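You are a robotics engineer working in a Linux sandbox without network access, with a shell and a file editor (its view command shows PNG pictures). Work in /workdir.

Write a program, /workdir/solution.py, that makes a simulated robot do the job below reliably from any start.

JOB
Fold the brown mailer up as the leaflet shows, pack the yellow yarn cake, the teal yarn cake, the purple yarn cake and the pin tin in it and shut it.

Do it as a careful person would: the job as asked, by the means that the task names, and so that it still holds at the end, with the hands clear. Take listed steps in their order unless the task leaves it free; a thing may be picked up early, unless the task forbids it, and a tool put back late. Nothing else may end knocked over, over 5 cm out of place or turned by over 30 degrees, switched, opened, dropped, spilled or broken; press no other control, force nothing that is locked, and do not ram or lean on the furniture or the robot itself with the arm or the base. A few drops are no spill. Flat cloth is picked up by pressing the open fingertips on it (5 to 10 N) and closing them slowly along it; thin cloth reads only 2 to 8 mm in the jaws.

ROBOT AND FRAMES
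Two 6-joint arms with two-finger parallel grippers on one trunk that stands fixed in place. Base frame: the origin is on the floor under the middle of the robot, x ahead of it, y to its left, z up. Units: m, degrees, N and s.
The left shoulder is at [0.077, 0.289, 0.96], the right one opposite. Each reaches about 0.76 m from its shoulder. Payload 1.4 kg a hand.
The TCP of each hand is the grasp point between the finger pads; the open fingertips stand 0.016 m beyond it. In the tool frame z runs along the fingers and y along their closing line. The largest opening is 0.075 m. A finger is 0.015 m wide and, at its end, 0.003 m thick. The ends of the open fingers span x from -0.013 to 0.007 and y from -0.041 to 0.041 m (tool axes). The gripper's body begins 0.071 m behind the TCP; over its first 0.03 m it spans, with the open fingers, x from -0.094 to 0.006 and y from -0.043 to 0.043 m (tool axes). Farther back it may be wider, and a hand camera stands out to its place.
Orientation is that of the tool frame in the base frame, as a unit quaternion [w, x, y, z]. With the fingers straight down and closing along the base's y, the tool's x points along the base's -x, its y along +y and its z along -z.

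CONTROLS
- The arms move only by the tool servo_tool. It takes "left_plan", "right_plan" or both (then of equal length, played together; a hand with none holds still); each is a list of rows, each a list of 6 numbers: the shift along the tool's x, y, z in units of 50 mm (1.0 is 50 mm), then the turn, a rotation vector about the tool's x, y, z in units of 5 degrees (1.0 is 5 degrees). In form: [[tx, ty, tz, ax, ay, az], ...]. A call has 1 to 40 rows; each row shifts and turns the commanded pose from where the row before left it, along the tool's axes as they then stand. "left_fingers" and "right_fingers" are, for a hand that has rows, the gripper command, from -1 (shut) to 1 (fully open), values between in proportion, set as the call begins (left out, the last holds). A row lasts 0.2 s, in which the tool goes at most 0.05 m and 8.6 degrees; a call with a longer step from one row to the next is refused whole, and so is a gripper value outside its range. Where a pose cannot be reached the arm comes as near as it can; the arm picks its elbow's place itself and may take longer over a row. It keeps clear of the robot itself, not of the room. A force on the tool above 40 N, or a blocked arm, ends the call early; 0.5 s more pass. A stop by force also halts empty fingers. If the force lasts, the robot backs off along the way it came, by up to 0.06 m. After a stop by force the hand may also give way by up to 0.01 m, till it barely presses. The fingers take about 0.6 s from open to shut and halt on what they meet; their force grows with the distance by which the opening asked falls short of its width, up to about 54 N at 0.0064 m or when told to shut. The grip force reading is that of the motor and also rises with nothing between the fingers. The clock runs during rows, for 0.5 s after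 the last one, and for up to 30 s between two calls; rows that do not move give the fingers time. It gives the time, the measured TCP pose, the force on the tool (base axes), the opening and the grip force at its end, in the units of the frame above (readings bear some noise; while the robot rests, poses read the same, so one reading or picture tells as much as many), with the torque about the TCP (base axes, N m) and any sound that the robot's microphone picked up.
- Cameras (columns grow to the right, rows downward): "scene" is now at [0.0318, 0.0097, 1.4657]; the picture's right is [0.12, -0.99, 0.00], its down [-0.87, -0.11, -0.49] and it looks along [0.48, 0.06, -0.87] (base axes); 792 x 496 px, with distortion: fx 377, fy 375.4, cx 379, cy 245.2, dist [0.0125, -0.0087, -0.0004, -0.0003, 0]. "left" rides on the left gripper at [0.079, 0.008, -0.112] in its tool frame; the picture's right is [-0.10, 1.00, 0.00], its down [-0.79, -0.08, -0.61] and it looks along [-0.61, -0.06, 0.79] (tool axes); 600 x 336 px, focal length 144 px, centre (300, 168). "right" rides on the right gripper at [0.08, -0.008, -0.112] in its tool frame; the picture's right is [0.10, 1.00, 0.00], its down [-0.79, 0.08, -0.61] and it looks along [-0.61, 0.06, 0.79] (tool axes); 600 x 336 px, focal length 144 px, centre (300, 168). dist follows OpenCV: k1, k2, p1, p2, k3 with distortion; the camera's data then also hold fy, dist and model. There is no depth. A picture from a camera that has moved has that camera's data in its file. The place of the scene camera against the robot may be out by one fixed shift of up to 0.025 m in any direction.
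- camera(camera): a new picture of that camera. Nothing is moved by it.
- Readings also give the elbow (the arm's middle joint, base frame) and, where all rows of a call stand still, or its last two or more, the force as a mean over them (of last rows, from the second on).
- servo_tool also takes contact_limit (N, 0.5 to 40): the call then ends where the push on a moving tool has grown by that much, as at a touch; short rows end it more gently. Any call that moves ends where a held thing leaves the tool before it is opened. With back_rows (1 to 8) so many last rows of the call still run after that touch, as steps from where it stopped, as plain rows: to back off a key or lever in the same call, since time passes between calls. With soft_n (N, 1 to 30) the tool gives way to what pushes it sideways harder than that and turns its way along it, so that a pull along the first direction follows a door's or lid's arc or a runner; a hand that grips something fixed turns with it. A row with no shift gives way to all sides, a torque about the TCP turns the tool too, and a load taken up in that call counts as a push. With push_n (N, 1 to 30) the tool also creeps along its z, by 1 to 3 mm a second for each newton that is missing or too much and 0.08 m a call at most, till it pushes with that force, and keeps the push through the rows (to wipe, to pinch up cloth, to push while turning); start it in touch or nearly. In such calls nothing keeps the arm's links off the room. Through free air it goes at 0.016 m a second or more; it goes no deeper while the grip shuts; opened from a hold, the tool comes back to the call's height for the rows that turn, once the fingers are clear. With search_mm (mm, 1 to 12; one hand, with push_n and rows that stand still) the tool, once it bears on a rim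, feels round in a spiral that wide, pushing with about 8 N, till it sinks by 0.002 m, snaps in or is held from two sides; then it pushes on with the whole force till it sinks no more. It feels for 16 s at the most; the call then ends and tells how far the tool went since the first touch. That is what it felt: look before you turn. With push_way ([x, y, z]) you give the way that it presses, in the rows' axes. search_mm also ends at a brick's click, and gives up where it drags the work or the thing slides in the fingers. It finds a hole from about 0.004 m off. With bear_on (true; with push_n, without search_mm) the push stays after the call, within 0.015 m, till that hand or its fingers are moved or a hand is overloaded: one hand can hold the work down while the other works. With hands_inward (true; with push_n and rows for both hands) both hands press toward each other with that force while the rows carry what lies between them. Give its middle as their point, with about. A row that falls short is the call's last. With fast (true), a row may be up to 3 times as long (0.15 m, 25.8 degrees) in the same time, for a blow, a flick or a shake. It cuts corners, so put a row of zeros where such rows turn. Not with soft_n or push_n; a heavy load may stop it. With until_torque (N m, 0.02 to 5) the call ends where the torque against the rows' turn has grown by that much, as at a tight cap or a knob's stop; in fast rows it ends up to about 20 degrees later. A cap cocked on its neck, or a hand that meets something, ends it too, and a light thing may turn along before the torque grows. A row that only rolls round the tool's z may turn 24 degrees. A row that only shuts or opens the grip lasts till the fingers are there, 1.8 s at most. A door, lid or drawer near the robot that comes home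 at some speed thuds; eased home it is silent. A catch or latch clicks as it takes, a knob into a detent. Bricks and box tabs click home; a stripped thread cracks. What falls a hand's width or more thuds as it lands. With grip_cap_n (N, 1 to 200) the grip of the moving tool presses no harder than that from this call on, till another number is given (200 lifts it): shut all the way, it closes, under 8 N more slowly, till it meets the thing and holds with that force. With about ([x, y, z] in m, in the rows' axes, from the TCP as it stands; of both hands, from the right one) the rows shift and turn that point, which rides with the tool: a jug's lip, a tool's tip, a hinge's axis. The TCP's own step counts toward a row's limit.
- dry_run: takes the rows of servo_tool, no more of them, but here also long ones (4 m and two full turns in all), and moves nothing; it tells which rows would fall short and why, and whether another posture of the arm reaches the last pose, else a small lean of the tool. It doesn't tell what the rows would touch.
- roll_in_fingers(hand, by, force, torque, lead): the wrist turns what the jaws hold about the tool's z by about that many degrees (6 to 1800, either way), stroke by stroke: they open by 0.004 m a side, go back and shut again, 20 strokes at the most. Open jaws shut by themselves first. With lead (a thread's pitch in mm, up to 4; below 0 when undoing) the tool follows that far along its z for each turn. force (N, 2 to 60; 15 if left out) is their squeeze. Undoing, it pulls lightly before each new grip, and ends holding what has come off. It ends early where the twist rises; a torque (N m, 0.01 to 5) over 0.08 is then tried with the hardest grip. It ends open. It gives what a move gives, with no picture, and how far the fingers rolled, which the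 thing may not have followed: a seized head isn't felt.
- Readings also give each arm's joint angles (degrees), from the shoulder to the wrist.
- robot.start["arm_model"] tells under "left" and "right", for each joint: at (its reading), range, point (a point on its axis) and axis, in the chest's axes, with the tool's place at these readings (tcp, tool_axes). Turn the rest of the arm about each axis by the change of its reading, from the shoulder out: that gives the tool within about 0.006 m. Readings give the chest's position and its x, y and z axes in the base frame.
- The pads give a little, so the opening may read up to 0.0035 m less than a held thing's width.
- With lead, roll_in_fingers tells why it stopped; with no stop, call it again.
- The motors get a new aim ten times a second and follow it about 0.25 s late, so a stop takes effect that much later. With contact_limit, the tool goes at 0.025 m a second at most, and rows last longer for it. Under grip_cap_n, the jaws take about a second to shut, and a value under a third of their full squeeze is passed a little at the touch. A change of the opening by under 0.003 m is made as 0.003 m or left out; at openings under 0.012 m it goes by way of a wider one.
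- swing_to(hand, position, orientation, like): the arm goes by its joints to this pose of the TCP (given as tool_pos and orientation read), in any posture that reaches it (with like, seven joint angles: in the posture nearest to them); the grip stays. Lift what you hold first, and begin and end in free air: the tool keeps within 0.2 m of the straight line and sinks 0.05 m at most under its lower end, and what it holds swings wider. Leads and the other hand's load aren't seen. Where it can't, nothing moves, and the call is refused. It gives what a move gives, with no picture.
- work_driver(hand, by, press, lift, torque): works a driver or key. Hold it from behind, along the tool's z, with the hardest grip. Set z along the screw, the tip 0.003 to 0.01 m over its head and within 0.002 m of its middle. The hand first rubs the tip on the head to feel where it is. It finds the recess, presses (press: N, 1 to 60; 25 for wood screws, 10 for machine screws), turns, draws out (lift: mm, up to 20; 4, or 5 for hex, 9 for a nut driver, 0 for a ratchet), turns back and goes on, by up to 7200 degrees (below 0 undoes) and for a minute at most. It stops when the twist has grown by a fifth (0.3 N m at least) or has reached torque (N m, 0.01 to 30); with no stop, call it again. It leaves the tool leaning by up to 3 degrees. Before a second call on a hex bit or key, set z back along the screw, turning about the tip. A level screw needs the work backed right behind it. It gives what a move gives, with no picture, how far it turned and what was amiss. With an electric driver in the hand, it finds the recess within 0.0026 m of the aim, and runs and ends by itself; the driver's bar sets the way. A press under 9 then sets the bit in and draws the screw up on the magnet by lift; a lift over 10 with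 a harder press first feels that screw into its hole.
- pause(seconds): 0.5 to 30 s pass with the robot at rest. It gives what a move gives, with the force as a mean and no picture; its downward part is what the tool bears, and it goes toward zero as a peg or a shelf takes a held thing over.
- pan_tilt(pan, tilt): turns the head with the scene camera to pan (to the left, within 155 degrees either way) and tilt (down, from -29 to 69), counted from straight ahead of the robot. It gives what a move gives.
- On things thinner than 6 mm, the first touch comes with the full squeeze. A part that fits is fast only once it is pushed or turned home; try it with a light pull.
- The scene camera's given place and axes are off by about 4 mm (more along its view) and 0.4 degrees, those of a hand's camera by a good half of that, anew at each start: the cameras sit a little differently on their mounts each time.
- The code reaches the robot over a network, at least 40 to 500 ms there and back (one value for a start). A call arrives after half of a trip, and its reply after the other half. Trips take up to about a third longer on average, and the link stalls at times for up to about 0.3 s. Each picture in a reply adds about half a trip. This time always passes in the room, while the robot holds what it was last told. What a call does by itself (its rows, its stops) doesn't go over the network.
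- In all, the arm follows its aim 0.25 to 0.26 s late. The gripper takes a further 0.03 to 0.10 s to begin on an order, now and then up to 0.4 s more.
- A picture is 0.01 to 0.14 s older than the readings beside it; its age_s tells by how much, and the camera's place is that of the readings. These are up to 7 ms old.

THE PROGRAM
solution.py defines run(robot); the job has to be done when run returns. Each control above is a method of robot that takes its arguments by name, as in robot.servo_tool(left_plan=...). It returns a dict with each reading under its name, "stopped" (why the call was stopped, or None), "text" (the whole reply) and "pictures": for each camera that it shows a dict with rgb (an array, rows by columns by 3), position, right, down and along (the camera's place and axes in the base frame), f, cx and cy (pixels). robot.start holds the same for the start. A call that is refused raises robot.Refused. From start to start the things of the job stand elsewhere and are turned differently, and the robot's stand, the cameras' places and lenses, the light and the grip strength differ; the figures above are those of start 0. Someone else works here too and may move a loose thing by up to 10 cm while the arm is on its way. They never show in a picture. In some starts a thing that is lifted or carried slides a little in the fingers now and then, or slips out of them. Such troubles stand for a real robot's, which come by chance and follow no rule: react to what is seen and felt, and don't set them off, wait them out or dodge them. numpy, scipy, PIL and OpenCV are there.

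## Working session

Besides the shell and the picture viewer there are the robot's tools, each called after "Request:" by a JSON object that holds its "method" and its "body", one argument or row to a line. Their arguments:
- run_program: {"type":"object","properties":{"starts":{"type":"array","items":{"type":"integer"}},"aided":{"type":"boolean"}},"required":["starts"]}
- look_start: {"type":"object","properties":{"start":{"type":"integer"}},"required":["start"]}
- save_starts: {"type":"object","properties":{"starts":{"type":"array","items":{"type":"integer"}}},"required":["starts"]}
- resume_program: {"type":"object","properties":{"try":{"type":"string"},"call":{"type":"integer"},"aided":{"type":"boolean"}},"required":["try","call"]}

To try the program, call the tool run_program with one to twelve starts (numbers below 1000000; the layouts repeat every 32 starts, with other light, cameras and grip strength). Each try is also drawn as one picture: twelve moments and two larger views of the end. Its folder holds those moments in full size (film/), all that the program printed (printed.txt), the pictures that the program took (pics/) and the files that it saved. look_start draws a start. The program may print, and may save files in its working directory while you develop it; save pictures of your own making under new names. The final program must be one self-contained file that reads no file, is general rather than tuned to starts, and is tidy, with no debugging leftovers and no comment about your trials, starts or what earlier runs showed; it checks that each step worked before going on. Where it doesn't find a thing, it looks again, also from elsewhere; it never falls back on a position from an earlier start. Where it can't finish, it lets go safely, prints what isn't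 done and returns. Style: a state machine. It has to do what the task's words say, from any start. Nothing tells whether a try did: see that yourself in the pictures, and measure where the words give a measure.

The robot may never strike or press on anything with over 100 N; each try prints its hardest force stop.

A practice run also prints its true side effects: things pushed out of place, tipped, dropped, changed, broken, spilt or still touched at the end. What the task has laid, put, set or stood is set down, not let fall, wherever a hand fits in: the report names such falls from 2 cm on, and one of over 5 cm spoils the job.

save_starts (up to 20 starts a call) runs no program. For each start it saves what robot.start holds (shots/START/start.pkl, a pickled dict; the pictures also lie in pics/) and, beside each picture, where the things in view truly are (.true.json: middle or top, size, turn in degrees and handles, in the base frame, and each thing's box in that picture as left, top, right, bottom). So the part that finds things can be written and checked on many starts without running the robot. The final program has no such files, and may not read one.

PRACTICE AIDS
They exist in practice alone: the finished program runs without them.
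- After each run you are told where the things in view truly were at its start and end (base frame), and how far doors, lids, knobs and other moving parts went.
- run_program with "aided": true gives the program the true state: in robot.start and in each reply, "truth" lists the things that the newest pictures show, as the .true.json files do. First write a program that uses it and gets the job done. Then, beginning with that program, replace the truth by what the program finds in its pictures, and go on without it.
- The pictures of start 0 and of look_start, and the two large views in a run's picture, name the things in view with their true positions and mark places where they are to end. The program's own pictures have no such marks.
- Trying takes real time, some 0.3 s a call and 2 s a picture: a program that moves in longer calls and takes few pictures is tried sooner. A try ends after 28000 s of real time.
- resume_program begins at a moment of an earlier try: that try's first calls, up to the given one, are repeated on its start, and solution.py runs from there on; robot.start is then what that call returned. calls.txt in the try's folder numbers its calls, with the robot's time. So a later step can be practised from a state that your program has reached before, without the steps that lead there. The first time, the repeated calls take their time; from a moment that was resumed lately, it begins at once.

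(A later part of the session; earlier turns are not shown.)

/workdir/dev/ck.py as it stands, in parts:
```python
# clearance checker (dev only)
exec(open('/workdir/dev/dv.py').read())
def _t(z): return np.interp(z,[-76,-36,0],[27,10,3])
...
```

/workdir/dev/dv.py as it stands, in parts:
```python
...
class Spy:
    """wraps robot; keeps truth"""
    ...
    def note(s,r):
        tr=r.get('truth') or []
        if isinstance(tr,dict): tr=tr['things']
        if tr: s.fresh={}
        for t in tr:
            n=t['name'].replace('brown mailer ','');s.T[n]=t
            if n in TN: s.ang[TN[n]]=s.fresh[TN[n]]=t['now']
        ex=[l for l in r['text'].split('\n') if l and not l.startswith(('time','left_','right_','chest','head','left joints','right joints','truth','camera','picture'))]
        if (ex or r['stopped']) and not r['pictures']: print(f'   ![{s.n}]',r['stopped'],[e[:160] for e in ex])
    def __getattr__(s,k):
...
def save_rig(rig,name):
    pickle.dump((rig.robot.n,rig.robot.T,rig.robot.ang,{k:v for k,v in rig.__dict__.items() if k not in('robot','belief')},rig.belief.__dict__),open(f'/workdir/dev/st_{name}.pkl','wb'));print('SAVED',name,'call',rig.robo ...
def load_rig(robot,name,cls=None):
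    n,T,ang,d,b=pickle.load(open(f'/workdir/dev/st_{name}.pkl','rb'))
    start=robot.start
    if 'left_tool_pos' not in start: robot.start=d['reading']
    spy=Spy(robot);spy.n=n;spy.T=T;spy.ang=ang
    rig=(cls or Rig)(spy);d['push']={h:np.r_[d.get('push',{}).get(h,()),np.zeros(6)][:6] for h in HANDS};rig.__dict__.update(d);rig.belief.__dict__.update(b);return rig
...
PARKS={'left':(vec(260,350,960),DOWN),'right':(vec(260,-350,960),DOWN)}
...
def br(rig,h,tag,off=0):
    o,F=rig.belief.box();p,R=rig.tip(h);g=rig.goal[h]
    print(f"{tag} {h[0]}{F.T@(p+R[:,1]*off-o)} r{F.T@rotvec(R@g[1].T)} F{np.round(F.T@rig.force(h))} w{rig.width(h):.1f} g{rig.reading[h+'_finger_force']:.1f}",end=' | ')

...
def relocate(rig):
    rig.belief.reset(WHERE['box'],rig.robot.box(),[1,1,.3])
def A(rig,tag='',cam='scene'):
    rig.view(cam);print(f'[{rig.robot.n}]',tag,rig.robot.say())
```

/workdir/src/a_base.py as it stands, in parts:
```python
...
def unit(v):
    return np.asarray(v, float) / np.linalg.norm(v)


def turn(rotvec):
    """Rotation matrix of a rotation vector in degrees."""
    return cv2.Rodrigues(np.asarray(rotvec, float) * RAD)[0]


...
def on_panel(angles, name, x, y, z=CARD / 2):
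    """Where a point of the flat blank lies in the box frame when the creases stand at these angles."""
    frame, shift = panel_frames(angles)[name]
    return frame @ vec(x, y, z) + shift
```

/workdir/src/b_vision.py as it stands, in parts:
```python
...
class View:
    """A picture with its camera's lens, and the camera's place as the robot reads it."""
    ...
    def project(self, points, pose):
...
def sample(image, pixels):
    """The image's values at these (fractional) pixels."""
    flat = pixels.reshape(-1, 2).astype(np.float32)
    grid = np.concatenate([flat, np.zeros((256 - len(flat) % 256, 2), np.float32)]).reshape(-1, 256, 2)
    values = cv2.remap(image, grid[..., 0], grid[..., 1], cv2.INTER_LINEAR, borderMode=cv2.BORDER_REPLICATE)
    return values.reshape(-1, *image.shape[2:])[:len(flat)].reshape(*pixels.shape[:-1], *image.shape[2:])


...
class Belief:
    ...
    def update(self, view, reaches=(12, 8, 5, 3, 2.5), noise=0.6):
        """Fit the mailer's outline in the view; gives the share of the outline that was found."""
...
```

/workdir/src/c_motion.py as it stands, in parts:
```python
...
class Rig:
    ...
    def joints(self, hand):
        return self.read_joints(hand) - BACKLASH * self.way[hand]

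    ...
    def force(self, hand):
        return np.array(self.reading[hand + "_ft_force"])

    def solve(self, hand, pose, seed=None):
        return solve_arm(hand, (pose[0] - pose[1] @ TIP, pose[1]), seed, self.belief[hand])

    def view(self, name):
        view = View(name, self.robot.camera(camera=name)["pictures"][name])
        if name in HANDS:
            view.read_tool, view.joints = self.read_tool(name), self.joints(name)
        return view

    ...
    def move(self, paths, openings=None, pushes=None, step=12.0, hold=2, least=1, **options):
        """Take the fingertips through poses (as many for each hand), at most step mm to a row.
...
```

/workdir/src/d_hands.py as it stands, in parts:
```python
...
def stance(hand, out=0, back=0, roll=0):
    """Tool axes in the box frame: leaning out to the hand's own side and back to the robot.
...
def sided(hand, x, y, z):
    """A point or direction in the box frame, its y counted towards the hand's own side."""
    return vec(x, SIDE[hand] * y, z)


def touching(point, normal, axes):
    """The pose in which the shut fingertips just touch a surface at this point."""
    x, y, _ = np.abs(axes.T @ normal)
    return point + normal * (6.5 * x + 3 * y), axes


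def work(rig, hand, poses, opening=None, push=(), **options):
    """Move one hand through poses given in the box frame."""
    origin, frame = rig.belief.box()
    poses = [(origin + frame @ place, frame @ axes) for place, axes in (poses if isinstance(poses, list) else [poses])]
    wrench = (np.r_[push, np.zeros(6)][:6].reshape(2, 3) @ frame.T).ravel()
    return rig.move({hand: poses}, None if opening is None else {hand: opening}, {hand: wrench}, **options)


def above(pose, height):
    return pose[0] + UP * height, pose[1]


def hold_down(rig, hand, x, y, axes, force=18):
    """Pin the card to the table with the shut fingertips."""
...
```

Request:
{"method": "resume_program", "body": {
  "try": "runs/008_start12",
  "call": 30,
  "aided": true
}}

```text
start 12: the program crashed; ended at 71 s after 6 calls; force stops 0; side effects: yarn box right dust is still touched; picture: runs/025_start12/film.png
truly, at the start (base frame, m): brown mailer middle [0.384, -0.015, 0.721], turned -78.0 degrees; yellow yarn cake middle [0.503, -0.303, 0.734], turned 29.0 degrees; brown mailer inside top [0.388, -0.015, 0.723], turned -78.0 degrees; teal yarn cake middle [0.309, -0.266, 0.734], turned -35.0 degrees; purple yarn cake middle [0.41, 0.251, 0.734], turned -152.0 degrees; pin tin middle [0.492, 0.182, 0.73], turned 15.0 degrees; brown mailer right front ear middle [0.33, -0.147, 0.721], turned to -0.0 degrees (shut 90.0, open 0.0); brown mailer right wall top middle [0.415, -0.167, 0.721], turned to 0.0 degrees (shut 90.0, open 0.0); brown mailer right inner wall middle [0.421, -0.196, 0.721], turned to 0.0 degrees (shut 90.0, open 0.0); brown mailer right outer wall middle [0.409, -0.138, 0.721], turned to -0.0 degrees (shut 90.0, open 0.0); brown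 mailer right back ear middle [0.485, -0.116, 0.721], turned to 0.0 degrees (shut 90.0, open 0.0); brown mailer front wall middle [0.305, -0.031, 0.721], turned to 0.0 degrees (shut 90.0, open 0.0); brown mailer back wall middle [0.463, 0.001, 0.721], turned to -0.0 degrees (shut 90.0, open 0.0); brown mailer right lid wing middle [0.562, -0.087, 0.721], turned to 0.0 degrees (shut 90.0, open 0.0); brown mailer lid middle [0.54, 0.016, 0.721], turned to -0.0 degrees (shut 90.0, open 0.0); brown mailer left front ear middle [0.283, 0.085, 0.721], turned to -0.0 degrees (shut 90.0, open 0.0)
truly, at the end (base frame, m): brown mailer middle [0.383, -0.016, 0.722], turned -79.0 degrees; yellow yarn cake middle [0.503, -0.303, 0.734], turned 29.0 degrees; brown mailer inside top [0.387, -0.015, 0.723], turned -79.0 degrees; teal yarn cake middle [0.309, -0.266, 0.734], turned -35.0 degrees; purple yarn cake middle [0.41, 0.251, 0.734], turned -152.0 degrees; pin tin middle [0.492, 0.182, 0.73], turned 15.0 degrees; brown mailer right lid wing middle [0.562, -0.088, 0.722], turned to 0.1 degrees (shut 90.0, open 0.0); brown mailer right back ear middle [0.485, -0.116, 0.722], turned to 0.1 degrees (shut 90.0, open 0.0); brown mailer lid middle [0.54, 0.016, 0.721], turned to 0.0 degrees (shut 90.0, open 0.0); brown mailer tuck flap middle [0.614, 0.031, 0.722], turned to 0.1 degrees (shut 90.0, open 0.0); brown mailer back wall middle [0.463, 0.0, 0.722], turned to -0.0 degrees (shut 90.0, open 0.0); brown mailer right outer wall middle [0.408, -0.139, 0.722], turned to 0.0 degrees (shut 90.0, open 0.0); brown mailer right wall top middle [0.414, -0.168, 0.722], turned to 0.0 degrees (shut 90.0, open 0.0); brown mailer right inner wall middle [0.42, -0.197, 0.722], turned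 to 0.0 degrees (shut 90.0, open 0.0); brown mailer left lid wing middle [0.52, 0.12, 0.722], turned to 0.0 degrees (shut 90.0, open 0.0); brown mailer right front ear middle [0.329, -0.148, 0.722], turned to 0.0 degrees (shut 90.0, open 0.0)
truly, parts that move: brown mailer right front ear turns from 90 (shut) to 0 (open) degrees: -0 at the start, -0 to -0 on the way, 0 at the end; brown mailer right wall top turns from 90 (shut) to 0 (open) degrees: 0 at the start, 0 to 0 on the way, 0 at the end; brown mailer right inner wall turns from 90 (shut) to 0 (open) degrees: 0 at the start, 0 to 0 on the way, 0 at the end; brown mailer right outer wall turns from 90 (shut) to 0 (open) degrees: -0 at the start, -0 to -0 on the way, 0 at the end; brown mailer right back ear turns from 90 (shut) to 0 (open) degrees: 0 at the start, 0 to 0.1 on the way, 0.1 at the end; brown mailer front wall turns from 90 (shut) to 0 (open) degrees: 0 at the start, 0 to 0 on the way, 0 at the end; brown mailer back wall turns from 90 (shut) to 0 (open) degrees: -0 at the start, -0 to -0 on the way, -0 at the end; brown mailer right lid wing turns from 90 (shut) to 0 (open) degrees: 0 at the start, 0 to 0.1 on the way, 0.1 at the end
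Traceback (most recent call last):
  File "solution.py", line 4, in run
    print(pry(rig,h,sided(h,172,87.2,0),sided(h,0,1,0),43.8,stance(h,0,22,0)))
          ~~~^^^^^^^^^^^^^^^^^^^^^^^^^^^^^^^^^^^^^^^^^^^^^^^^^^^^^^^^^^^^^^^^
  File "/workdir/src/d_hands.py", line 70, in pry
    work(rig, hand, [pose(7, 0, 3, span), pose(7, lift, tilt, span)], push=press(18, 1), step=10, hold=6)
    ~~~~^^^^^^^^^^^^^^^^^^^^^^^^^^^^^^^^^^^^^^^^^^^^^^^^^^^^^^^^^^^^^^^^^^^^^^^^^^^^^^^^^^^^^^^^^^^^^^^^^
  File "/workdir/src/d_hands.py", line 33, in work
    return rig.move({hand: poses}, None if opening is None else {hand: opening}, {hand: wrench}, **options)
           ~~~~~~~~^^^^^^^^^^^^^^^^^^^^^^^^^^^^^^^^^^^^^^^^^^^^^^^^^^^^^^^^^^^^^^^^^^^^^^^^^^^^^^^^^^^^^^^^
  File "/workdir/src/c_motion.py", line 117, in move
    commands[hand] = self.lead(hand, poses, np.linspace(self.push[hand], push, len(poses) + 1)[1:])
                     ~~~~~~~~~^^^^^^^^^^^^^^^^^^^^^^^^^^^^^^^^^^^^^^^^^^^^^^^^^^^^^^^^^^^^^^^^^^^^^
  File "/workdir/src/c_motion.py", line 91, in lead
    raise Failure(f"the {hand} hand cannot reach {np.round(pose[0])}")
<run_path>.Failure: the right hand cannot reach [572. -77. 741.]
```

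```bash
cd /workdir; cat > /tmp/top.py <<'EOF'
exec(open('/workdir/dev/dv.py').read())
import json
def top(n,S=0.3):
    st=pickle.load(open(f'/workdir/shots/{n}/start.pkl','rb'));v=View('scene',st['pictures']['scene'])
    xs=np.arange(850,100,-1/S);ys=np.arange(650,-600,-1/S)
    P=np.stack(np.broadcast_arrays(xs[:,None],ys[None,:],720.),-1)
    im=sample(v.rgb,v.project(P,v.read_pose)).clip(0,255).astype(np.uint8)[...,::-1].copy()
    px=lambda p:np.round(np.stack([(650-p[...,1])*S,(850-p[...,0])*S],-1)).astype(np.int32)
    T={}
    for c in('scene','left','right'):
        for t in json.load(open(f'/workdir/shots/{n}/pics/000_{c}.true.json'))['things']: T[t['name']]=t
    t=T['brown mailer'];c=np.array(t['centre'][:2])*1000;R=rz(t['yaw']+90)[:2,:2]
    if 'brown mailer lid' in T and (np.array(T['brown mailer lid']['centre'][:2])*1000-c)@R[:,0]<0: R=-R
    for k,(p,_,_,o) in PANELS.items():
        cv2.polylines(im,[px(o@R.T+c)],True,(0,0,255),1)
    for k in T:
        if 'yarn' in k or 'tin' in k: cv2.circle(im,tuple(px(np.array(T[k]['centre'][:2])*1000).tolist()),6,(255,0,0),1)
    for x in(200,300,400,500,600): cv2.line(im,(0,int((850-x)*S)),(8,int((850-x)*S)),(0,255,0))
    cv2.drawMarker(im,tuple(px(vec(400,0)).tolist()),(0,255,0),0,8)
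    cv2.putText(im,str(n),(3,14),0,.5,(0,0,255),2);return im
for k in(0,1):
    cv2.imwrite(f'/workdir/dev/{"ab"[k]}.png',np.vstack([np.hstack([top(k*16+r*4+c) for c in range(4)]) for r in range(4)]))
EOF
python3 /tmp/top.py
```

```text
(no output)
```

View /workdir/dev/a.png

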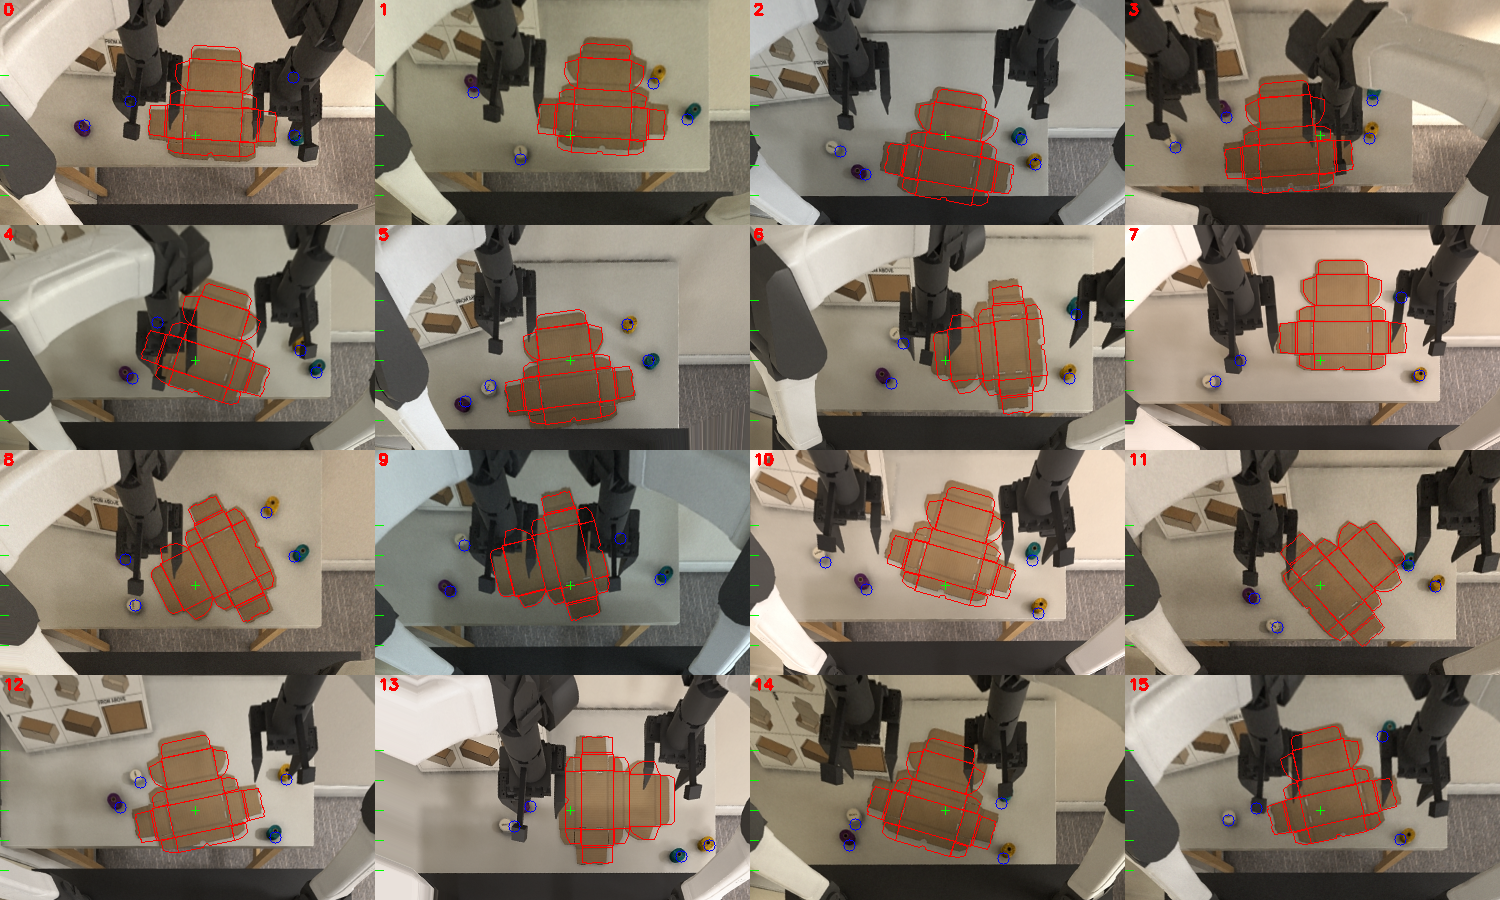

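View /workdir/dev/b.png

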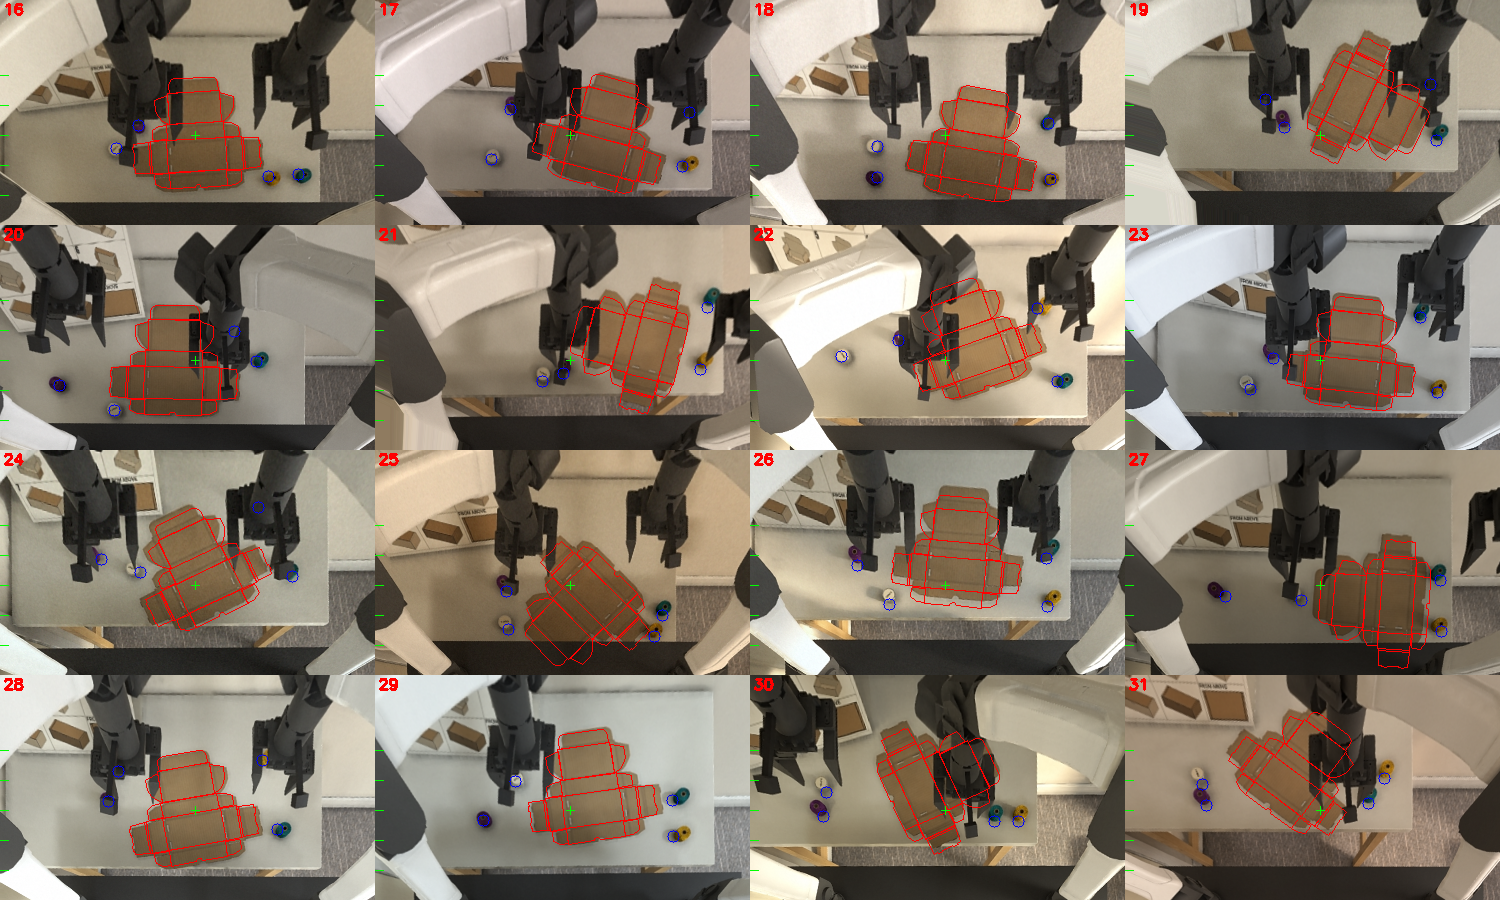

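```bash
cd /workdir; cat > src/e_table.py <<'EOF'


# ---------------------------------------------------------------- making room

def upright(rig, hand, places, heading=0):
    """The most upright tool axes in which the hand reaches all these places with ease."""
    for lean in range(0, 46, 5):
        axes = rz(heading) @ ry(-lean) @ DOWN
        arms = [rig.solve(hand, (place, axes)) for place in places]
        if all(miss < 1 and joints[2] > 45 for joints, miss in arms):
            return axes
    return None


def carry(rig, hand, source, target, height=10):
    axes = upright(rig, hand, [source + UP * 8, target + UP * 8, source + UP * 60, target + UP * 60])
    rig.move({hand: (source + UP * 70, axes)}, {hand: 72}, step=30)
    rig.move({hand: (source + UP * 9, axes)}, step=10)
    rig.move({hand: (source + UP * 9, axes)}, {hand: 0}, hold=6, grip_cap_n=6)
    width = rig.width(hand)
    rig.move({hand: [(source + UP * (9 + height), axes), (target + UP * (9 + height), axes)]}, step=20)
    rig.move({hand: (target + UP * 8, axes)}, step=5)
    rig.move({hand: (target + UP * 8, axes)}, {hand: 60}, hold=3)
    rig.move({hand: (target + UP * 70, axes)}, step=20, grip_cap_n=200)
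    return width


def slide(rig, grips, target):
    """Press both hands on the flat blank at these points of it, and take it to the target (x, y, yaw)."""
    start, table = rig.belief["box"].copy(), rig.belief["table"][0]
    poses = [start + (target - start) * share for share in np.linspace(0, 1, 7)]
    paths = {}
    for hand, grip in grips.items():
        places = [vec(x, y, table + CARD) + rz(yaw) @ vec(*grip, 0) for x, y, yaw in poses]
        axes = upright(rig, hand, places)
        paths[hand] = [touching(place, UP, axes) for place in places]
    press = {hand: -6 * UP for hand in HANDS}
    rig.move({hand: above(paths[hand][0], 40) for hand in HANDS}, {hand: 0 for hand in HANDS}, step=30)
    rig.move({hand: above(paths[hand][0], 1) for hand in HANDS}, step=8, hold=1)
    rig.move({hand: paths[hand][0] for hand in HANDS}, pushes=press, least=3)
    rig.move({hand: paths[hand][1:] for hand in HANDS}, pushes=press, step=8, hold=3)
    rig.move({hand: paths[hand][-1] for hand in HANDS}, least=2, hold=0)
    rig.move({hand: above(paths[hand][-1], 60) for hand in HANDS}, step=15)
EOF
cat > solution.py <<'EOF'
exec(open('/workdir/dev/dv.py').read())
def run(robot):
    rig=load_rig(robot,'cal12')
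    T=lambda n:vec(*(np.array(rig.robot.T[n]['centre'][:2])*1000),720)
    for h,n,t in(('left','purple yarn cake',(300,330)),('left','pin tin',(400,390)),('right','teal yarn cake',(290,-330)),('right','yellow yarn cake',(470,-290))):
        print(n,carry(rig,h,T(n),vec(*t,720)));rig.view(h);print(T(n),rig.robot.T[n]['tilt'])
    slide(rig,{'left':(0,125),'right':(0,-125)},vec(385,-25,0))
    rig.move(PARKS,step=30);A(rig,'slid');relocate(rig)
    print(rig.belief.update(rig.view('scene')),rig.belief['box'])
    save_rig(rig,'home12')
EOF
```

```text
(no output)
```

Request:
{"method": "resume_program", "body": {
  "try": "runs/008_start12",
  "call": 30,
  "aided": true
}}

```text
start 12: the program ran to its end; ended at 141 s after 41 calls; force stops 0; side effects: none; picture: runs/026_start12/film.png
truly, at the start (base frame, m): brown mailer middle [0.384, -0.015, 0.721], turned -78.0 degrees; yellow yarn cake middle [0.503, -0.303, 0.734], turned 29.0 degrees; brown mailer inside top [0.388, -0.015, 0.723], turned -78.0 degrees; teal yarn cake middle [0.309, -0.266, 0.734], turned -35.0 degrees; purple yarn cake middle [0.41, 0.251, 0.734], turned -152.0 degrees; pin tin middle [0.492, 0.182, 0.73], turned 15.0 degrees; brown mailer right front ear middle [0.33, -0.147, 0.721], turned to -0.0 degrees (shut 90.0, open 0.0); brown mailer right wall top middle [0.415, -0.167, 0.721], turned to 0.0 degrees (shut 90.0, open 0.0); brown mailer right inner wall middle [0.421, -0.196, 0.721], turned to 0.0 degrees (shut 90.0, open 0.0); brown mailer right outer wall middle [0.409, -0.138, 0.721], turned to -0.0 degrees (shut 90.0, open 0.0); brown mailer right back ear middle [0.485, -0.116, 0.721], turned to 0.0 degrees (shut 90.0, open 0.0); brown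 mailer front wall middle [0.305, -0.031, 0.721], turned to 0.0 degrees (shut 90.0, open 0.0); brown mailer back wall middle [0.463, 0.001, 0.721], turned to -0.0 degrees (shut 90.0, open 0.0); brown mailer right lid wing middle [0.562, -0.087, 0.721], turned to 0.0 degrees (shut 90.0, open 0.0); brown mailer lid middle [0.54, 0.016, 0.721], turned to -0.0 degrees (shut 90.0, open 0.0); brown mailer left front ear middle [0.283, 0.085, 0.721], turned to -0.0 degrees (shut 90.0, open 0.0)
truly, at the end (base frame, m): brown mailer middle [0.388, -0.018, 0.722], turned -82.0 degrees; yellow yarn cake middle [0.47, -0.289, 0.734], turned 30.0 degrees; brown mailer inside top [0.392, -0.018, 0.723], turned -82.0 degrees; teal yarn cake middle [0.284, -0.328, 0.734], turned -35.0 degrees; purple yarn cake middle [0.301, 0.33, 0.734], turned -152.0 degrees; pin tin middle [0.401, 0.39, 0.73], turned 14.0 degrees; brown mailer left inner wall middle [0.362, 0.164, 0.722], turned to -0.0 degrees (shut 90.0, open 0.0); brown mailer right front ear middle [0.326, -0.147, 0.722], turned to 0.0 degrees (shut 90.0, open 0.0); brown mailer right inner wall middle [0.414, -0.201, 0.722], turned to -0.0 degrees (shut 90.0, open 0.0); brown mailer right wall top middle [0.41, -0.172, 0.722], turned to 0.0 degrees (shut 90.0, open 0.0); brown mailer left wall top middle [0.366, 0.135, 0.722], turned to 0.1 degrees (shut 90.0, open 0.0); brown mailer right outer wall middle [0.406, -0.142, 0.722], turned to 0.0 degrees (shut 90.0, open 0.0); brown mailer left front ear middle [0.293, 0.088, 0.722], turned to 0.0 degrees (shut 90.0, open 0.0); brown mailer left outer wall middle [0.37, 0.105, 0.722], turned to -0.0 degrees (shut 90.0, open 0.0); brown mailer left back ear middle [0.449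, 0.11, 0.722], turned to 0.0 degrees (shut 90.0, open 0.0); brown mailer right back ear middle [0.483, -0.124, 0.722], turned to 0.0 degrees (shut 90.0, open 0.0)
truly, parts that move: brown mailer right front ear turns from 90 (shut) to 0 (open) degrees: -0 at the start, -0 to -0 on the way, 0 at the end; brown mailer right wall top turns from 90 (shut) to 0 (open) degrees: 0 at the start, 0 to 0 on the way, 0 at the end; brown mailer right inner wall turns from 90 (shut) to 0 (open) degrees: 0 at the start, 0 to 0 on the way, -0 at the end; brown mailer right outer wall turns from 90 (shut) to 0 (open) degrees: -0 at the start, -0 to -0 on the way, 0 at the end; brown mailer right back ear turns from 90 (shut) to 0 (open) degrees: 0 at the start, 0 to 0 on the way, 0 at the end; brown mailer front wall turns from 90 (shut) to 0 (open) degrees: 0 at the start, 0 to 0 on the way, 0 at the end; brown mailer back wall turns from 90 (shut) to 0 (open) degrees: -0 at the start, -0 to -0 on the way, -0 at the end; brown mailer right lid wing turns from 90 (shut) to 0 (open) degrees: 0 at the start, 0 to 0 on the way, 0 at the end
purple yarn cake 45.5
[301. 330. 720.] 0
pin tin 44.1
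[401. 390. 720.] 0
teal yarn cake 45.1
[ 284. -328.  720.] 0
yellow yarn cake 44.1
[ 470. -289.  720.] 0
[70] slid box[388. -18.   8.] z2 t0 
0.9965397923875432 [387.7 -18.    8.4]
SAVED home12 call 71
```

```bash
cd /workdir; python3 - <<'EOF'
s=open('src/e_table.py').read()
s=s.replace('''    rig.move({hand: paths[hand][1:] for hand in HANDS}, pushes=press, step=8, hold=3)
''','''    for i in range(1, len(poses)):
        pulls = {hand: press[hand] + MU * NN * unit(paths[hand][i][0] - paths[hand][i - 1][0]) for hand in HANDS}
        rig.move({hand: paths[hand][i] for hand in HANDS}, pushes=pulls, step=8, hold=0)
        for h in HANDS: print((rig.tip(h)[0]-rig.goal[h][0]),np.round(rig.force(h)),end=' ')
        print()
''').replace('-6 * UP','-NN * UP').replace('np.linspace(0, 1, 7)','np.linspace(0, 1, 4)')
open('src/e_table.py','w').write(s)
EOF
cat > solution.py <<'EOF'
exec(open('/workdir/dev/dv.py').read())
def run(robot):
    global MU,NN
    rig=load_rig(robot,'home12')
    for MU,NN,t in((.6,5,(385,-25,-12)),(.6,3,(420,0,8)),(.5,4,(385,-25,0))):
        slide(rig,{'left':(0,125),'right':(0,-125)},vec(*t))
        rig.move(PARKS,step=30);A(rig,f'slid {t}');relocate(rig)
        rig.belief.update(rig.view('scene'))
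    save_rig(rig,'home12b')
EOF
```

```text
(no output)
```

Request:
{"method": "resume_program", "body": {
  "try": "runs/026_start12",
  "call": 71,
  "aided": true
}}

```text
start 12: the program ran to its end; ended at 200 s after 33 calls; force stops 0; side effects: none; picture: runs/027_start12/film.png
truly, at the start (base frame, m): brown mailer middle [0.384, -0.015, 0.721], turned -78.0 degrees; yellow yarn cake middle [0.503, -0.303, 0.734], turned 29.0 degrees; brown mailer inside top [0.388, -0.015, 0.723], turned -78.0 degrees; teal yarn cake middle [0.309, -0.266, 0.734], turned -35.0 degrees; purple yarn cake middle [0.41, 0.251, 0.734], turned -152.0 degrees; pin tin middle [0.492, 0.182, 0.73], turned 15.0 degrees; brown mailer right front ear middle [0.33, -0.147, 0.721], turned to -0.0 degrees (shut 90.0, open 0.0); brown mailer right wall top middle [0.415, -0.167, 0.721], turned to 0.0 degrees (shut 90.0, open 0.0); brown mailer right inner wall middle [0.421, -0.196, 0.721], turned to 0.0 degrees (shut 90.0, open 0.0); brown mailer right outer wall middle [0.409, -0.138, 0.721], turned to -0.0 degrees (shut 90.0, open 0.0); brown mailer right back ear middle [0.485, -0.116, 0.721], turned to 0.0 degrees (shut 90.0, open 0.0); brown mailer front wall middle [0.305, -0.031, 0.721], turned to 0.0 degrees (shut 90.0, open 0.0); brown mailer back wall middle [0.463, 0.001, 0.721], turned to -0.0 degrees (shut 90.0, open 0.0); brown mailer right lid wing middle [0.562, -0.087, 0.721], turned to 0.0 degrees (shut 90.0, open 0.0); brown mailer lid middle [0.54, 0.016, 0.721], turned to -0.0 degrees (shut 90.0, open 0.0); brown mailer left front ear middle [0.283, 0.085, 0.721], turned to -0.0 degrees (shut 90.0, open 0.0)
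truly, at the end (base frame, m): brown mailer middle [0.39, -0.021, 0.722], turned -90.0 degrees; yellow yarn cake middle [0.47, -0.289, 0.734], turned 30.0 degrees; brown mailer inside top [0.394, -0.021, 0.723], turned -90.0 degrees; teal yarn cake middle [0.284, -0.328, 0.734], turned -35.0 degrees; purple yarn cake middle [0.301, 0.33, 0.734], turned -152.0 degrees; pin tin middle [0.401, 0.39, 0.73], turned 14.0 degrees; brown mailer right inner wall middle [0.39, -0.205, 0.722], turned to -0.0 degrees (shut 90.0, open 0.0); brown mailer right front ear middle [0.311, -0.139, 0.722], turned to 0.0 degrees (shut 90.0, open 0.0); brown mailer right wall top middle [0.39, -0.176, 0.722], turned to 0.1 degrees (shut 90.0, open 0.0); brown mailer left inner wall middle [0.39, 0.163, 0.722], turned to -0.0 degrees (shut 90.0, open 0.0); brown mailer right outer wall middle [0.39, -0.146, 0.722], turned to -0.0 degrees (shut 90.0, open 0.0); brown mailer left wall top middle [0.39, 0.134, 0.722], turned to 0.1 degrees (shut 90.0, open 0.0); brown mailer left front ear middle [0.311, 0.097, 0.722], turned to 0.0 degrees (shut 90.0, open 0.0); brown mailer left outer wall middle [0.39, 0.104, 0.722], turned to -0.0 degrees (shut 90.0, open 0.0); brown mailer right back ear middle [0.469, -0.14, 0.722], turned to 0.0 degrees (shut 90.0, open 0.0); brown mailer left back ear middle [0.469, 0.097, 0.722], turned to 0.0 degrees (shut 90.0, open 0.0)
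truly, parts that move: brown mailer right front ear turns from 90 (shut) to 0 (open) degrees: -0 at the start, -0 to -0 on the way, 0 at the end; brown mailer right wall top turns from 90 (shut) to 0 (open) degrees: 0 at the start, 0 to 0.1 on the way, 0.1 at the end; brown mailer right inner wall turns from 90 (shut) to 0 (open) degrees: 0 at the start, 0 to 0 on the way, -0 at the end; brown mailer right outer wall turns from 90 (shut) to 0 (open) degrees: -0 at the start, -0 to -0 on the way, -0 at the end; brown mailer right back ear turns from 90 (shut) to 0 (open) degrees: 0 at the start, 0 to 0 on the way, 0 at the end; brown mailer front wall turns from 90 (shut) to 0 (open) degrees: 0 at the start, 0 to 0 on the way, 0 at the end; brown mailer back wall turns from 90 (shut) to 0 (open) degrees: -0 at the start, -0 to -0 on the way, -0 at the end; brown mailer right lid wing turns from 90 (shut) to 0 (open) degrees: 0 at the start, 0 to 0 on the way, 0 at the end
[ 3.1  0.5 -2.5] [-6.  1.  6.] [-12.2  -4.8  -1.5] [5. 1. 3.] 
[ 3.1 -1.1 -2.7] [-5.  1.  6.] [-15.2  -5.8  -1.2] [4. 1. 3.] 
[ 3.2 -2.1 -2.8] [-6.  3.  7.] [-16.5  -5.2  -1.1] [4. 1. 2.] 
[81] slid (385, -25, -12) box[389. -28.  -7.] z2 t0 
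[-2.7  4.3 -1.7] [ 5. -3.  1.] [ 0.8  2.  -2. ] [-4. -2.  2.] 
[-2.4  1.7 -1.9] [ 5. -3.  2.] [ 1.   0.9 -2.2] [-6. -2.  3.] 
[-1.5  0.7 -1.8] [ 4. -4.  2.] [ 1.7  1.4 -2.2] [-6. -2.  4.] 
[92] slid (420, 0, 8) box[409.  -9.   1.] z2 t0 
[-7.5 -1.4 -1.7] [ 4. -1.  5.] [-6.6 -3.6 -1.7] [4. 3. 4.] 
[-4.9 -0.  -1.8] [ 5. -1.  2.] [-6.5 -2.5 -1.8] [4. 2. 2.] 
[-3.5  1.1 -1.7] [5. 0. 2.] [-7.  -2.2 -1.7] [5. 3. 2.] 
[103] slid (385, -25, 0) box[390. -21.   0.] z2 t0 
SAVED home12b call 104
```

```bash
cd /workdir; cat > solution.py <<'EOF'
exec(open('/workdir/dev/dv.py').read())
def run(robot):
    rig=load_rig(robot,'home12b');h='right'
    print(pry(rig,h,sided(h,170,87.2,0),sided(h,0,1,0),43.8,stance(h,0,25,0)))
    ax=stance(h,50,15,0)
    work(rig,h,touching(sided(h,165,150,25),UP,ax),0,step=20);A(rig,'pried')
    hold_down(rig,'left',-25,30,stance('left',0,42,90));br(rig,'left','hold');A(rig)
    work(rig,h,touching(sided(h,165,145,1),UP,ax),step=8);br(rig,h,'down')
    work(rig,h,touching(sided(h,165,118,1),UP,ax),step=5);br(rig,h,'in');A(rig);rig.view(h)
    work(rig,h,touching(sided(h,160,75,4),UP,ax),step=8);br(rig,h,'in2');A(rig)
    save_rig(rig,'underlid')
    def P(th,u,ax):
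        n=turn((0,-th,0))@-UP
        return touching(on_panel({'back':th},'back',54+u,-72,0),n,ax)
    work(rig,h,[P(20,75,stance(h,50,8)),P(45,65,stance(h,50,0))],step=8);br(rig,h,'45');A(rig)
    work(rig,h,[P(th,u,stance(h,50,0)) for th,u in((60,60),(75,55),(90,50))],step=8);br(rig,h,'90');A(rig)
    work(rig,h,[P(th,48,stance(h,50,0)) for th in(105,120)],step=8);br(rig,h,'120');A(rig)
    work(rig,h,[P(th,48,stance(h,50,0)) for th in(130,140)],step=8);br(rig,h,'140');A(rig)
    work(rig,h,[P(th,48,stance(h,50,0)) for th in(150,)],step=8);br(rig,h,'150');A(rig);rig.view(h)
    save_rig(rig,'back140')
EOF
```

```text
(no output)
```

Request:
{"method": "resume_program", "body": {
  "try": "runs/027_start12",
  "call": 104,
  "aided": true
}}

```text
start 12: the program ran to its end; ended at 254 s after 31 calls; force stops 0; side effects: yarn box is still touched; picture: runs/028_start12/film.png
truly, at the start (base frame, m): brown mailer middle [0.384, -0.015, 0.721], turned -78.0 degrees; yellow yarn cake middle [0.503, -0.303, 0.734], turned 29.0 degrees; brown mailer inside top [0.388, -0.015, 0.723], turned -78.0 degrees; teal yarn cake middle [0.309, -0.266, 0.734], turned -35.0 degrees; purple yarn cake middle [0.41, 0.251, 0.734], turned -152.0 degrees; pin tin middle [0.492, 0.182, 0.73], turned 15.0 degrees; brown mailer right front ear middle [0.33, -0.147, 0.721], turned to -0.0 degrees (shut 90.0, open 0.0); brown mailer right wall top middle [0.415, -0.167, 0.721], turned to 0.0 degrees (shut 90.0, open 0.0); brown mailer right inner wall middle [0.421, -0.196, 0.721], turned to 0.0 degrees (shut 90.0, open 0.0); brown mailer right outer wall middle [0.409, -0.138, 0.721], turned to -0.0 degrees (shut 90.0, open 0.0); brown mailer right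 back ear middle [0.485, -0.116, 0.721], turned to 0.0 degrees (shut 90.0, open 0.0); brown mailer front wall middle [0.305, -0.031, 0.721], turned to 0.0 degrees (shut 90.0, open 0.0); brown mailer back wall middle [0.463, 0.001, 0.721], turned to -0.0 degrees (shut 90.0, open 0.0); brown mailer right lid wing middle [0.562, -0.087, 0.721], turned to 0.0 degrees (shut 90.0, open 0.0); brown mailer lid middle [0.54, 0.016, 0.721], turned to -0.0 degrees (shut 90.0, open 0.0); brown mailer left front ear middle [0.283, 0.085, 0.721], turned to -0.0 degrees (shut 90.0, open 0.0)
truly, at the end (base frame, m): brown mailer middle [0.392, -0.018, 0.721], turned -87.0 degrees; yellow yarn cake middle [0.47, -0.289, 0.734], turned 30.0 degrees; brown mailer inside top [0.396, -0.018, 0.723], turned -87.0 degrees; teal yarn cake middle [0.284, -0.328, 0.734], turned -35.0 degrees; purple yarn cake middle [0.301, 0.33, 0.734], turned -152.0 degrees; pin tin middle [0.401, 0.39, 0.73], turned 14.0 degrees; brown mailer front wall middle [0.312, -0.023, 0.722], turned to 0.1 degrees (shut 90.0, open 0.0); brown mailer right outer wall middle [0.399, -0.143, 0.722], turned to 0.0 degrees (shut 90.0, open 0.0); brown mailer right wall top middle [0.4, -0.173, 0.722], turned to 0.1 degrees (shut 90.0, open 0.0); brown mailer right back ear middle [0.477, -0.132, 0.722], turned to 0.1 degrees (shut 90.0, open 0.0); brown mailer left front ear middle [0.306, 0.096, 0.722], turned to 0.0 degrees (shut 90.0, open 0.0); brown mailer right front ear middle [0.319, -0.141, 0.722], turned to 0.0 degrees (shut 90.0, open 0.0); brown mailer left outer wall middle [0.385, 0.107, 0.722], turned to 0.1 degrees (shut 90.0, open 0.0); brown mailer right inner wall middle [0.402, -0.202, 0.722],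 turned to -0.0 degrees (shut 90.0, open 0.0); brown mailer back wall middle [0.472, -0.014, 0.722], turned to 0.2 degrees (shut 90.0, open 0.0); brown mailer left wall top middle [0.383, 0.136, 0.722], turned to 0.1 degrees (shut 90.0, open 0.0)
truly, parts that move: brown mailer right front ear turns from 90 (shut) to 0 (open) degrees: -0 at the start, -0 to -0 on the way, 0 at the end; brown mailer right wall top turns from 90 (shut) to 0 (open) degrees: 0 at the start, 0 to 0.1 on the way, 0.1 at the end; brown mailer right inner wall turns from 90 (shut) to 0 (open) degrees: 0 at the start, 0 to 0 on the way, -0 at the end; brown mailer right outer wall turns from 90 (shut) to 0 (open) degrees: -0 at the start, -0 to -0 on the way, 0 at the end; brown mailer right back ear turns from 90 (shut) to 0 (open) degrees: 0 at the start, 0 to 0.1 on the way, 0.1 at the end; brown mailer front wall turns from 90 (shut) to 0 (open) degrees: 0 at the start, 0 to 0.1 on the way, 0.1 at the end; brown mailer back wall turns from 90 (shut) to 0 (open) degrees: -0 at the start, -0 to 15.6 on the way, 0.2 at the end; brown mailer right lid wing turns from 90 (shut) to 0 (open) degrees: 0 at the start, 0 to 52.8 on the way, 25.3 at the end
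39.199999999999996
[114] pried box[389. -21.   0.] z2 t0 Rw:13
hold l[-31.3  28.5  -3. ] r[-0.2  1.4 -0.5] F[-2. -1. 22.] w0.0 g43.2 | [118]  box[389. -21.   0.] z1 t0 Rw:13
down r[ 161.5 -146.4    2.5] r[0.1 1.1 0. ] F[-5. -0.  2.] w0.0 g45.8 | in r[ 164.5 -122.9    2.7] r[-0.2  0.6 -0.4] F[ 5. -3. -2.] w0.0 g45.2 | [121]  box[389. -21.   0.] z1 t0 Rw:16
in2 r[165.2 -91.3   2.8] r[-1.5  0.2 -1.8] F[ 5. -7.  1.] w0.0 g45.5 | [124]  box[391. -19.   2.] z1 t0 Rw:45
SAVED underlid call 124
45 r[122.4 -87.3  24.5] r[-4.2 -4.4 -0.9] F[-3. -2. -1.] w0.0 g45.3 | [126]  box[391. -19.   2.] z2 t0 back:16 lid:3 Rw:53
90 r[ 60.4 -73.4  46.2] r[-0.5  0.7  0.1] F[ 5. -2. -3.] w0.0 g44.9 | [128]  box[392. -18.   3.] z1 t0 Rw:25
120 r[ 35.7 -72.7  43.4] r[-0.4  0.5  0. ] F[ 5. -0. -2.] w0.0 g45.0 | [130]  box[392. -18.   3.] z1 t0 
140 r[ 19.9 -73.5  36. ] r[-0.3  0.5 -0. ] F[ 4. -1. -3.] w0.0 g45.1 | [132]  box[392. -18.   3.] z1 t0 
150 r[ 15.  -73.2  31.6] r[-0.3  0.6  0.1] F[ 3. -1. -1.] w0.0 g45.7 | [134]  box[392. -18.   3.] z1 t0 
SAVED back140 call 135
```

```bash
cd /workdir; python3 dev/mont.py -1 3 1.6 290,110,590,330 scene:1:7 && cp dev/m.png dev/a.png; python3 dev/mont.py -1 2 1.2 right
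```

```text
/workdir/runs/028_start12 (1440, 704) 6
/workdir/runs/028_start12 (1440, 403) 2
```

View /workdir/dev/a.png

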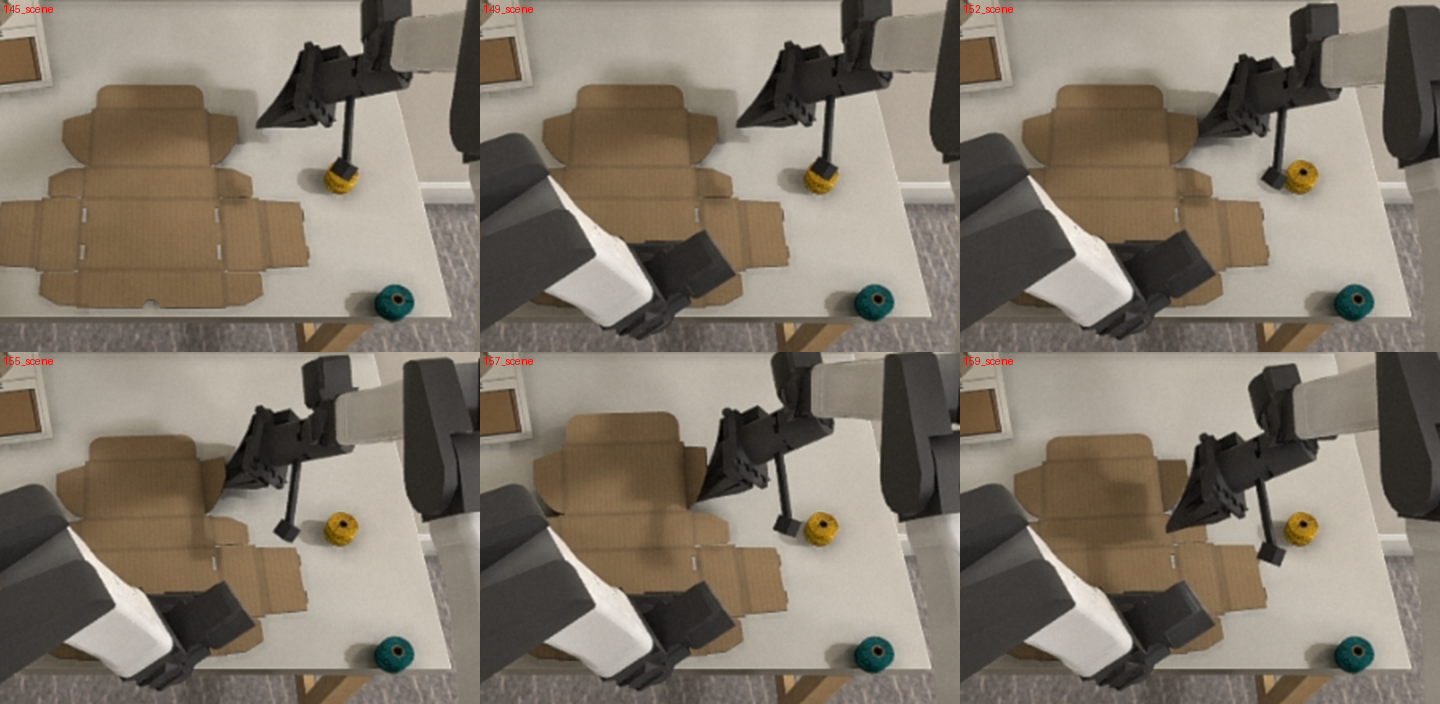

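```bash
cd /workdir; cat >> dev/dv.py <<'EOF'

import atexit
SNAPS={}
def snap(rig):
    if isinstance(rig.robot,Spy):
        d={k:v for k,v in rig.__dict__.items() if k not in('robot','belief')}
        d['reading']={k:v for k,v in d['reading'].items() if k not in('pictures','truth')}
        SNAPS[rig.robot.n]=pickle.dumps((rig.robot.n,rig.robot.T,rig.robot.ang,d,{k:v for k,v in rig.belief.__dict__.items() if k!='last'}))
def _hook(name):
    f=getattr(Rig,name)
    def g(self,*a,**k):
        snap(self);return f(self,*a,**k)
    setattr(Rig,name,g)
for _n in('move','view','settle'): _hook(_n)
def dev(f):
    def run(robot):
        box=[]
        try: f(robot,box)
        finally:
            if box and sys.exc_info()[0] is None: snap(box[0]);print('END call',box[0].robot.n)
            pickle.dump(SNAPS,open('states.pkl','wb'))
    return run
def resume(robot,box,run,call):
    n,T,ang,d,b=pickle.loads(pickle.load(open(glob.glob(f'/workdir/runs/{run:03d}_*/states.pkl')[0] if isinstance(run,int) else f'/workdir/runs/{run}/states.pkl','rb'))[call])
    robot.start=d['reading']
    spy=Spy(robot);spy.n=n;spy.T=T;spy.ang=ang
    rig=Rig(spy);rig.__dict__.update(d);rig.belief.__dict__.update(b);box.append(rig);return rig
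EOF
cat > solution.py <<'EOF'
exec(open('/workdir/dev/dv.py').read())
@dev
def run(robot,box):
    rig=load_rig(robot,'home12b');h='right';box.append(rig)
    print(pry(rig,h,sided(h,170,87.2,0),sided(h,0,1,0),43.8,stance(h,0,25,0)))
    ax=stance(h,52,15,0)
    work(rig,h,touching(sided(h,155,150,25),UP,ax),0,step=20)
    hold_down(rig,'left',-25,30,stance('left',0,42,90));br(rig,'left','hold');A(rig)
    work(rig,h,touching(sided(h,155,143,1),UP,ax),step=8)
    work(rig,h,touching(sided(h,152,99,1),UP,ax),step=6);br(rig,h,'in');A(rig)
    def P(th,u,y,back):
        n=turn((0,-th,0))@-UP
        return touching(on_panel({'back':th},'back',54+u,-y,0),n,stance(h,52,back))
    work(rig,h,[P(10,97,97,15),P(25,95,97,15),P(40,95,95,10)],step=8);br(rig,h,'40');A(rig)
    work(rig,h,[P(50,88,85,5),P(60,75,72,0)],step=8);br(rig,h,'60');A(rig)
    work(rig,h,[P(75,60,70,0),P(90,48,70,0)],step=8);br(rig,h,'90');A(rig)
    work(rig,h,[P(th,46,70,0) for th in(105,120)],step=8);br(rig,h,'120');A(rig)
    work(rig,h,[P(th,46,70,0) for th in(130,140)],step=8);br(rig,h,'140');A(rig)
    work(rig,h,[P(th,46,70,0) for th in(155,)],step=8);br(rig,h,'155');A(rig);rig.view(h)
EOF
```

```text
(no output)
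```

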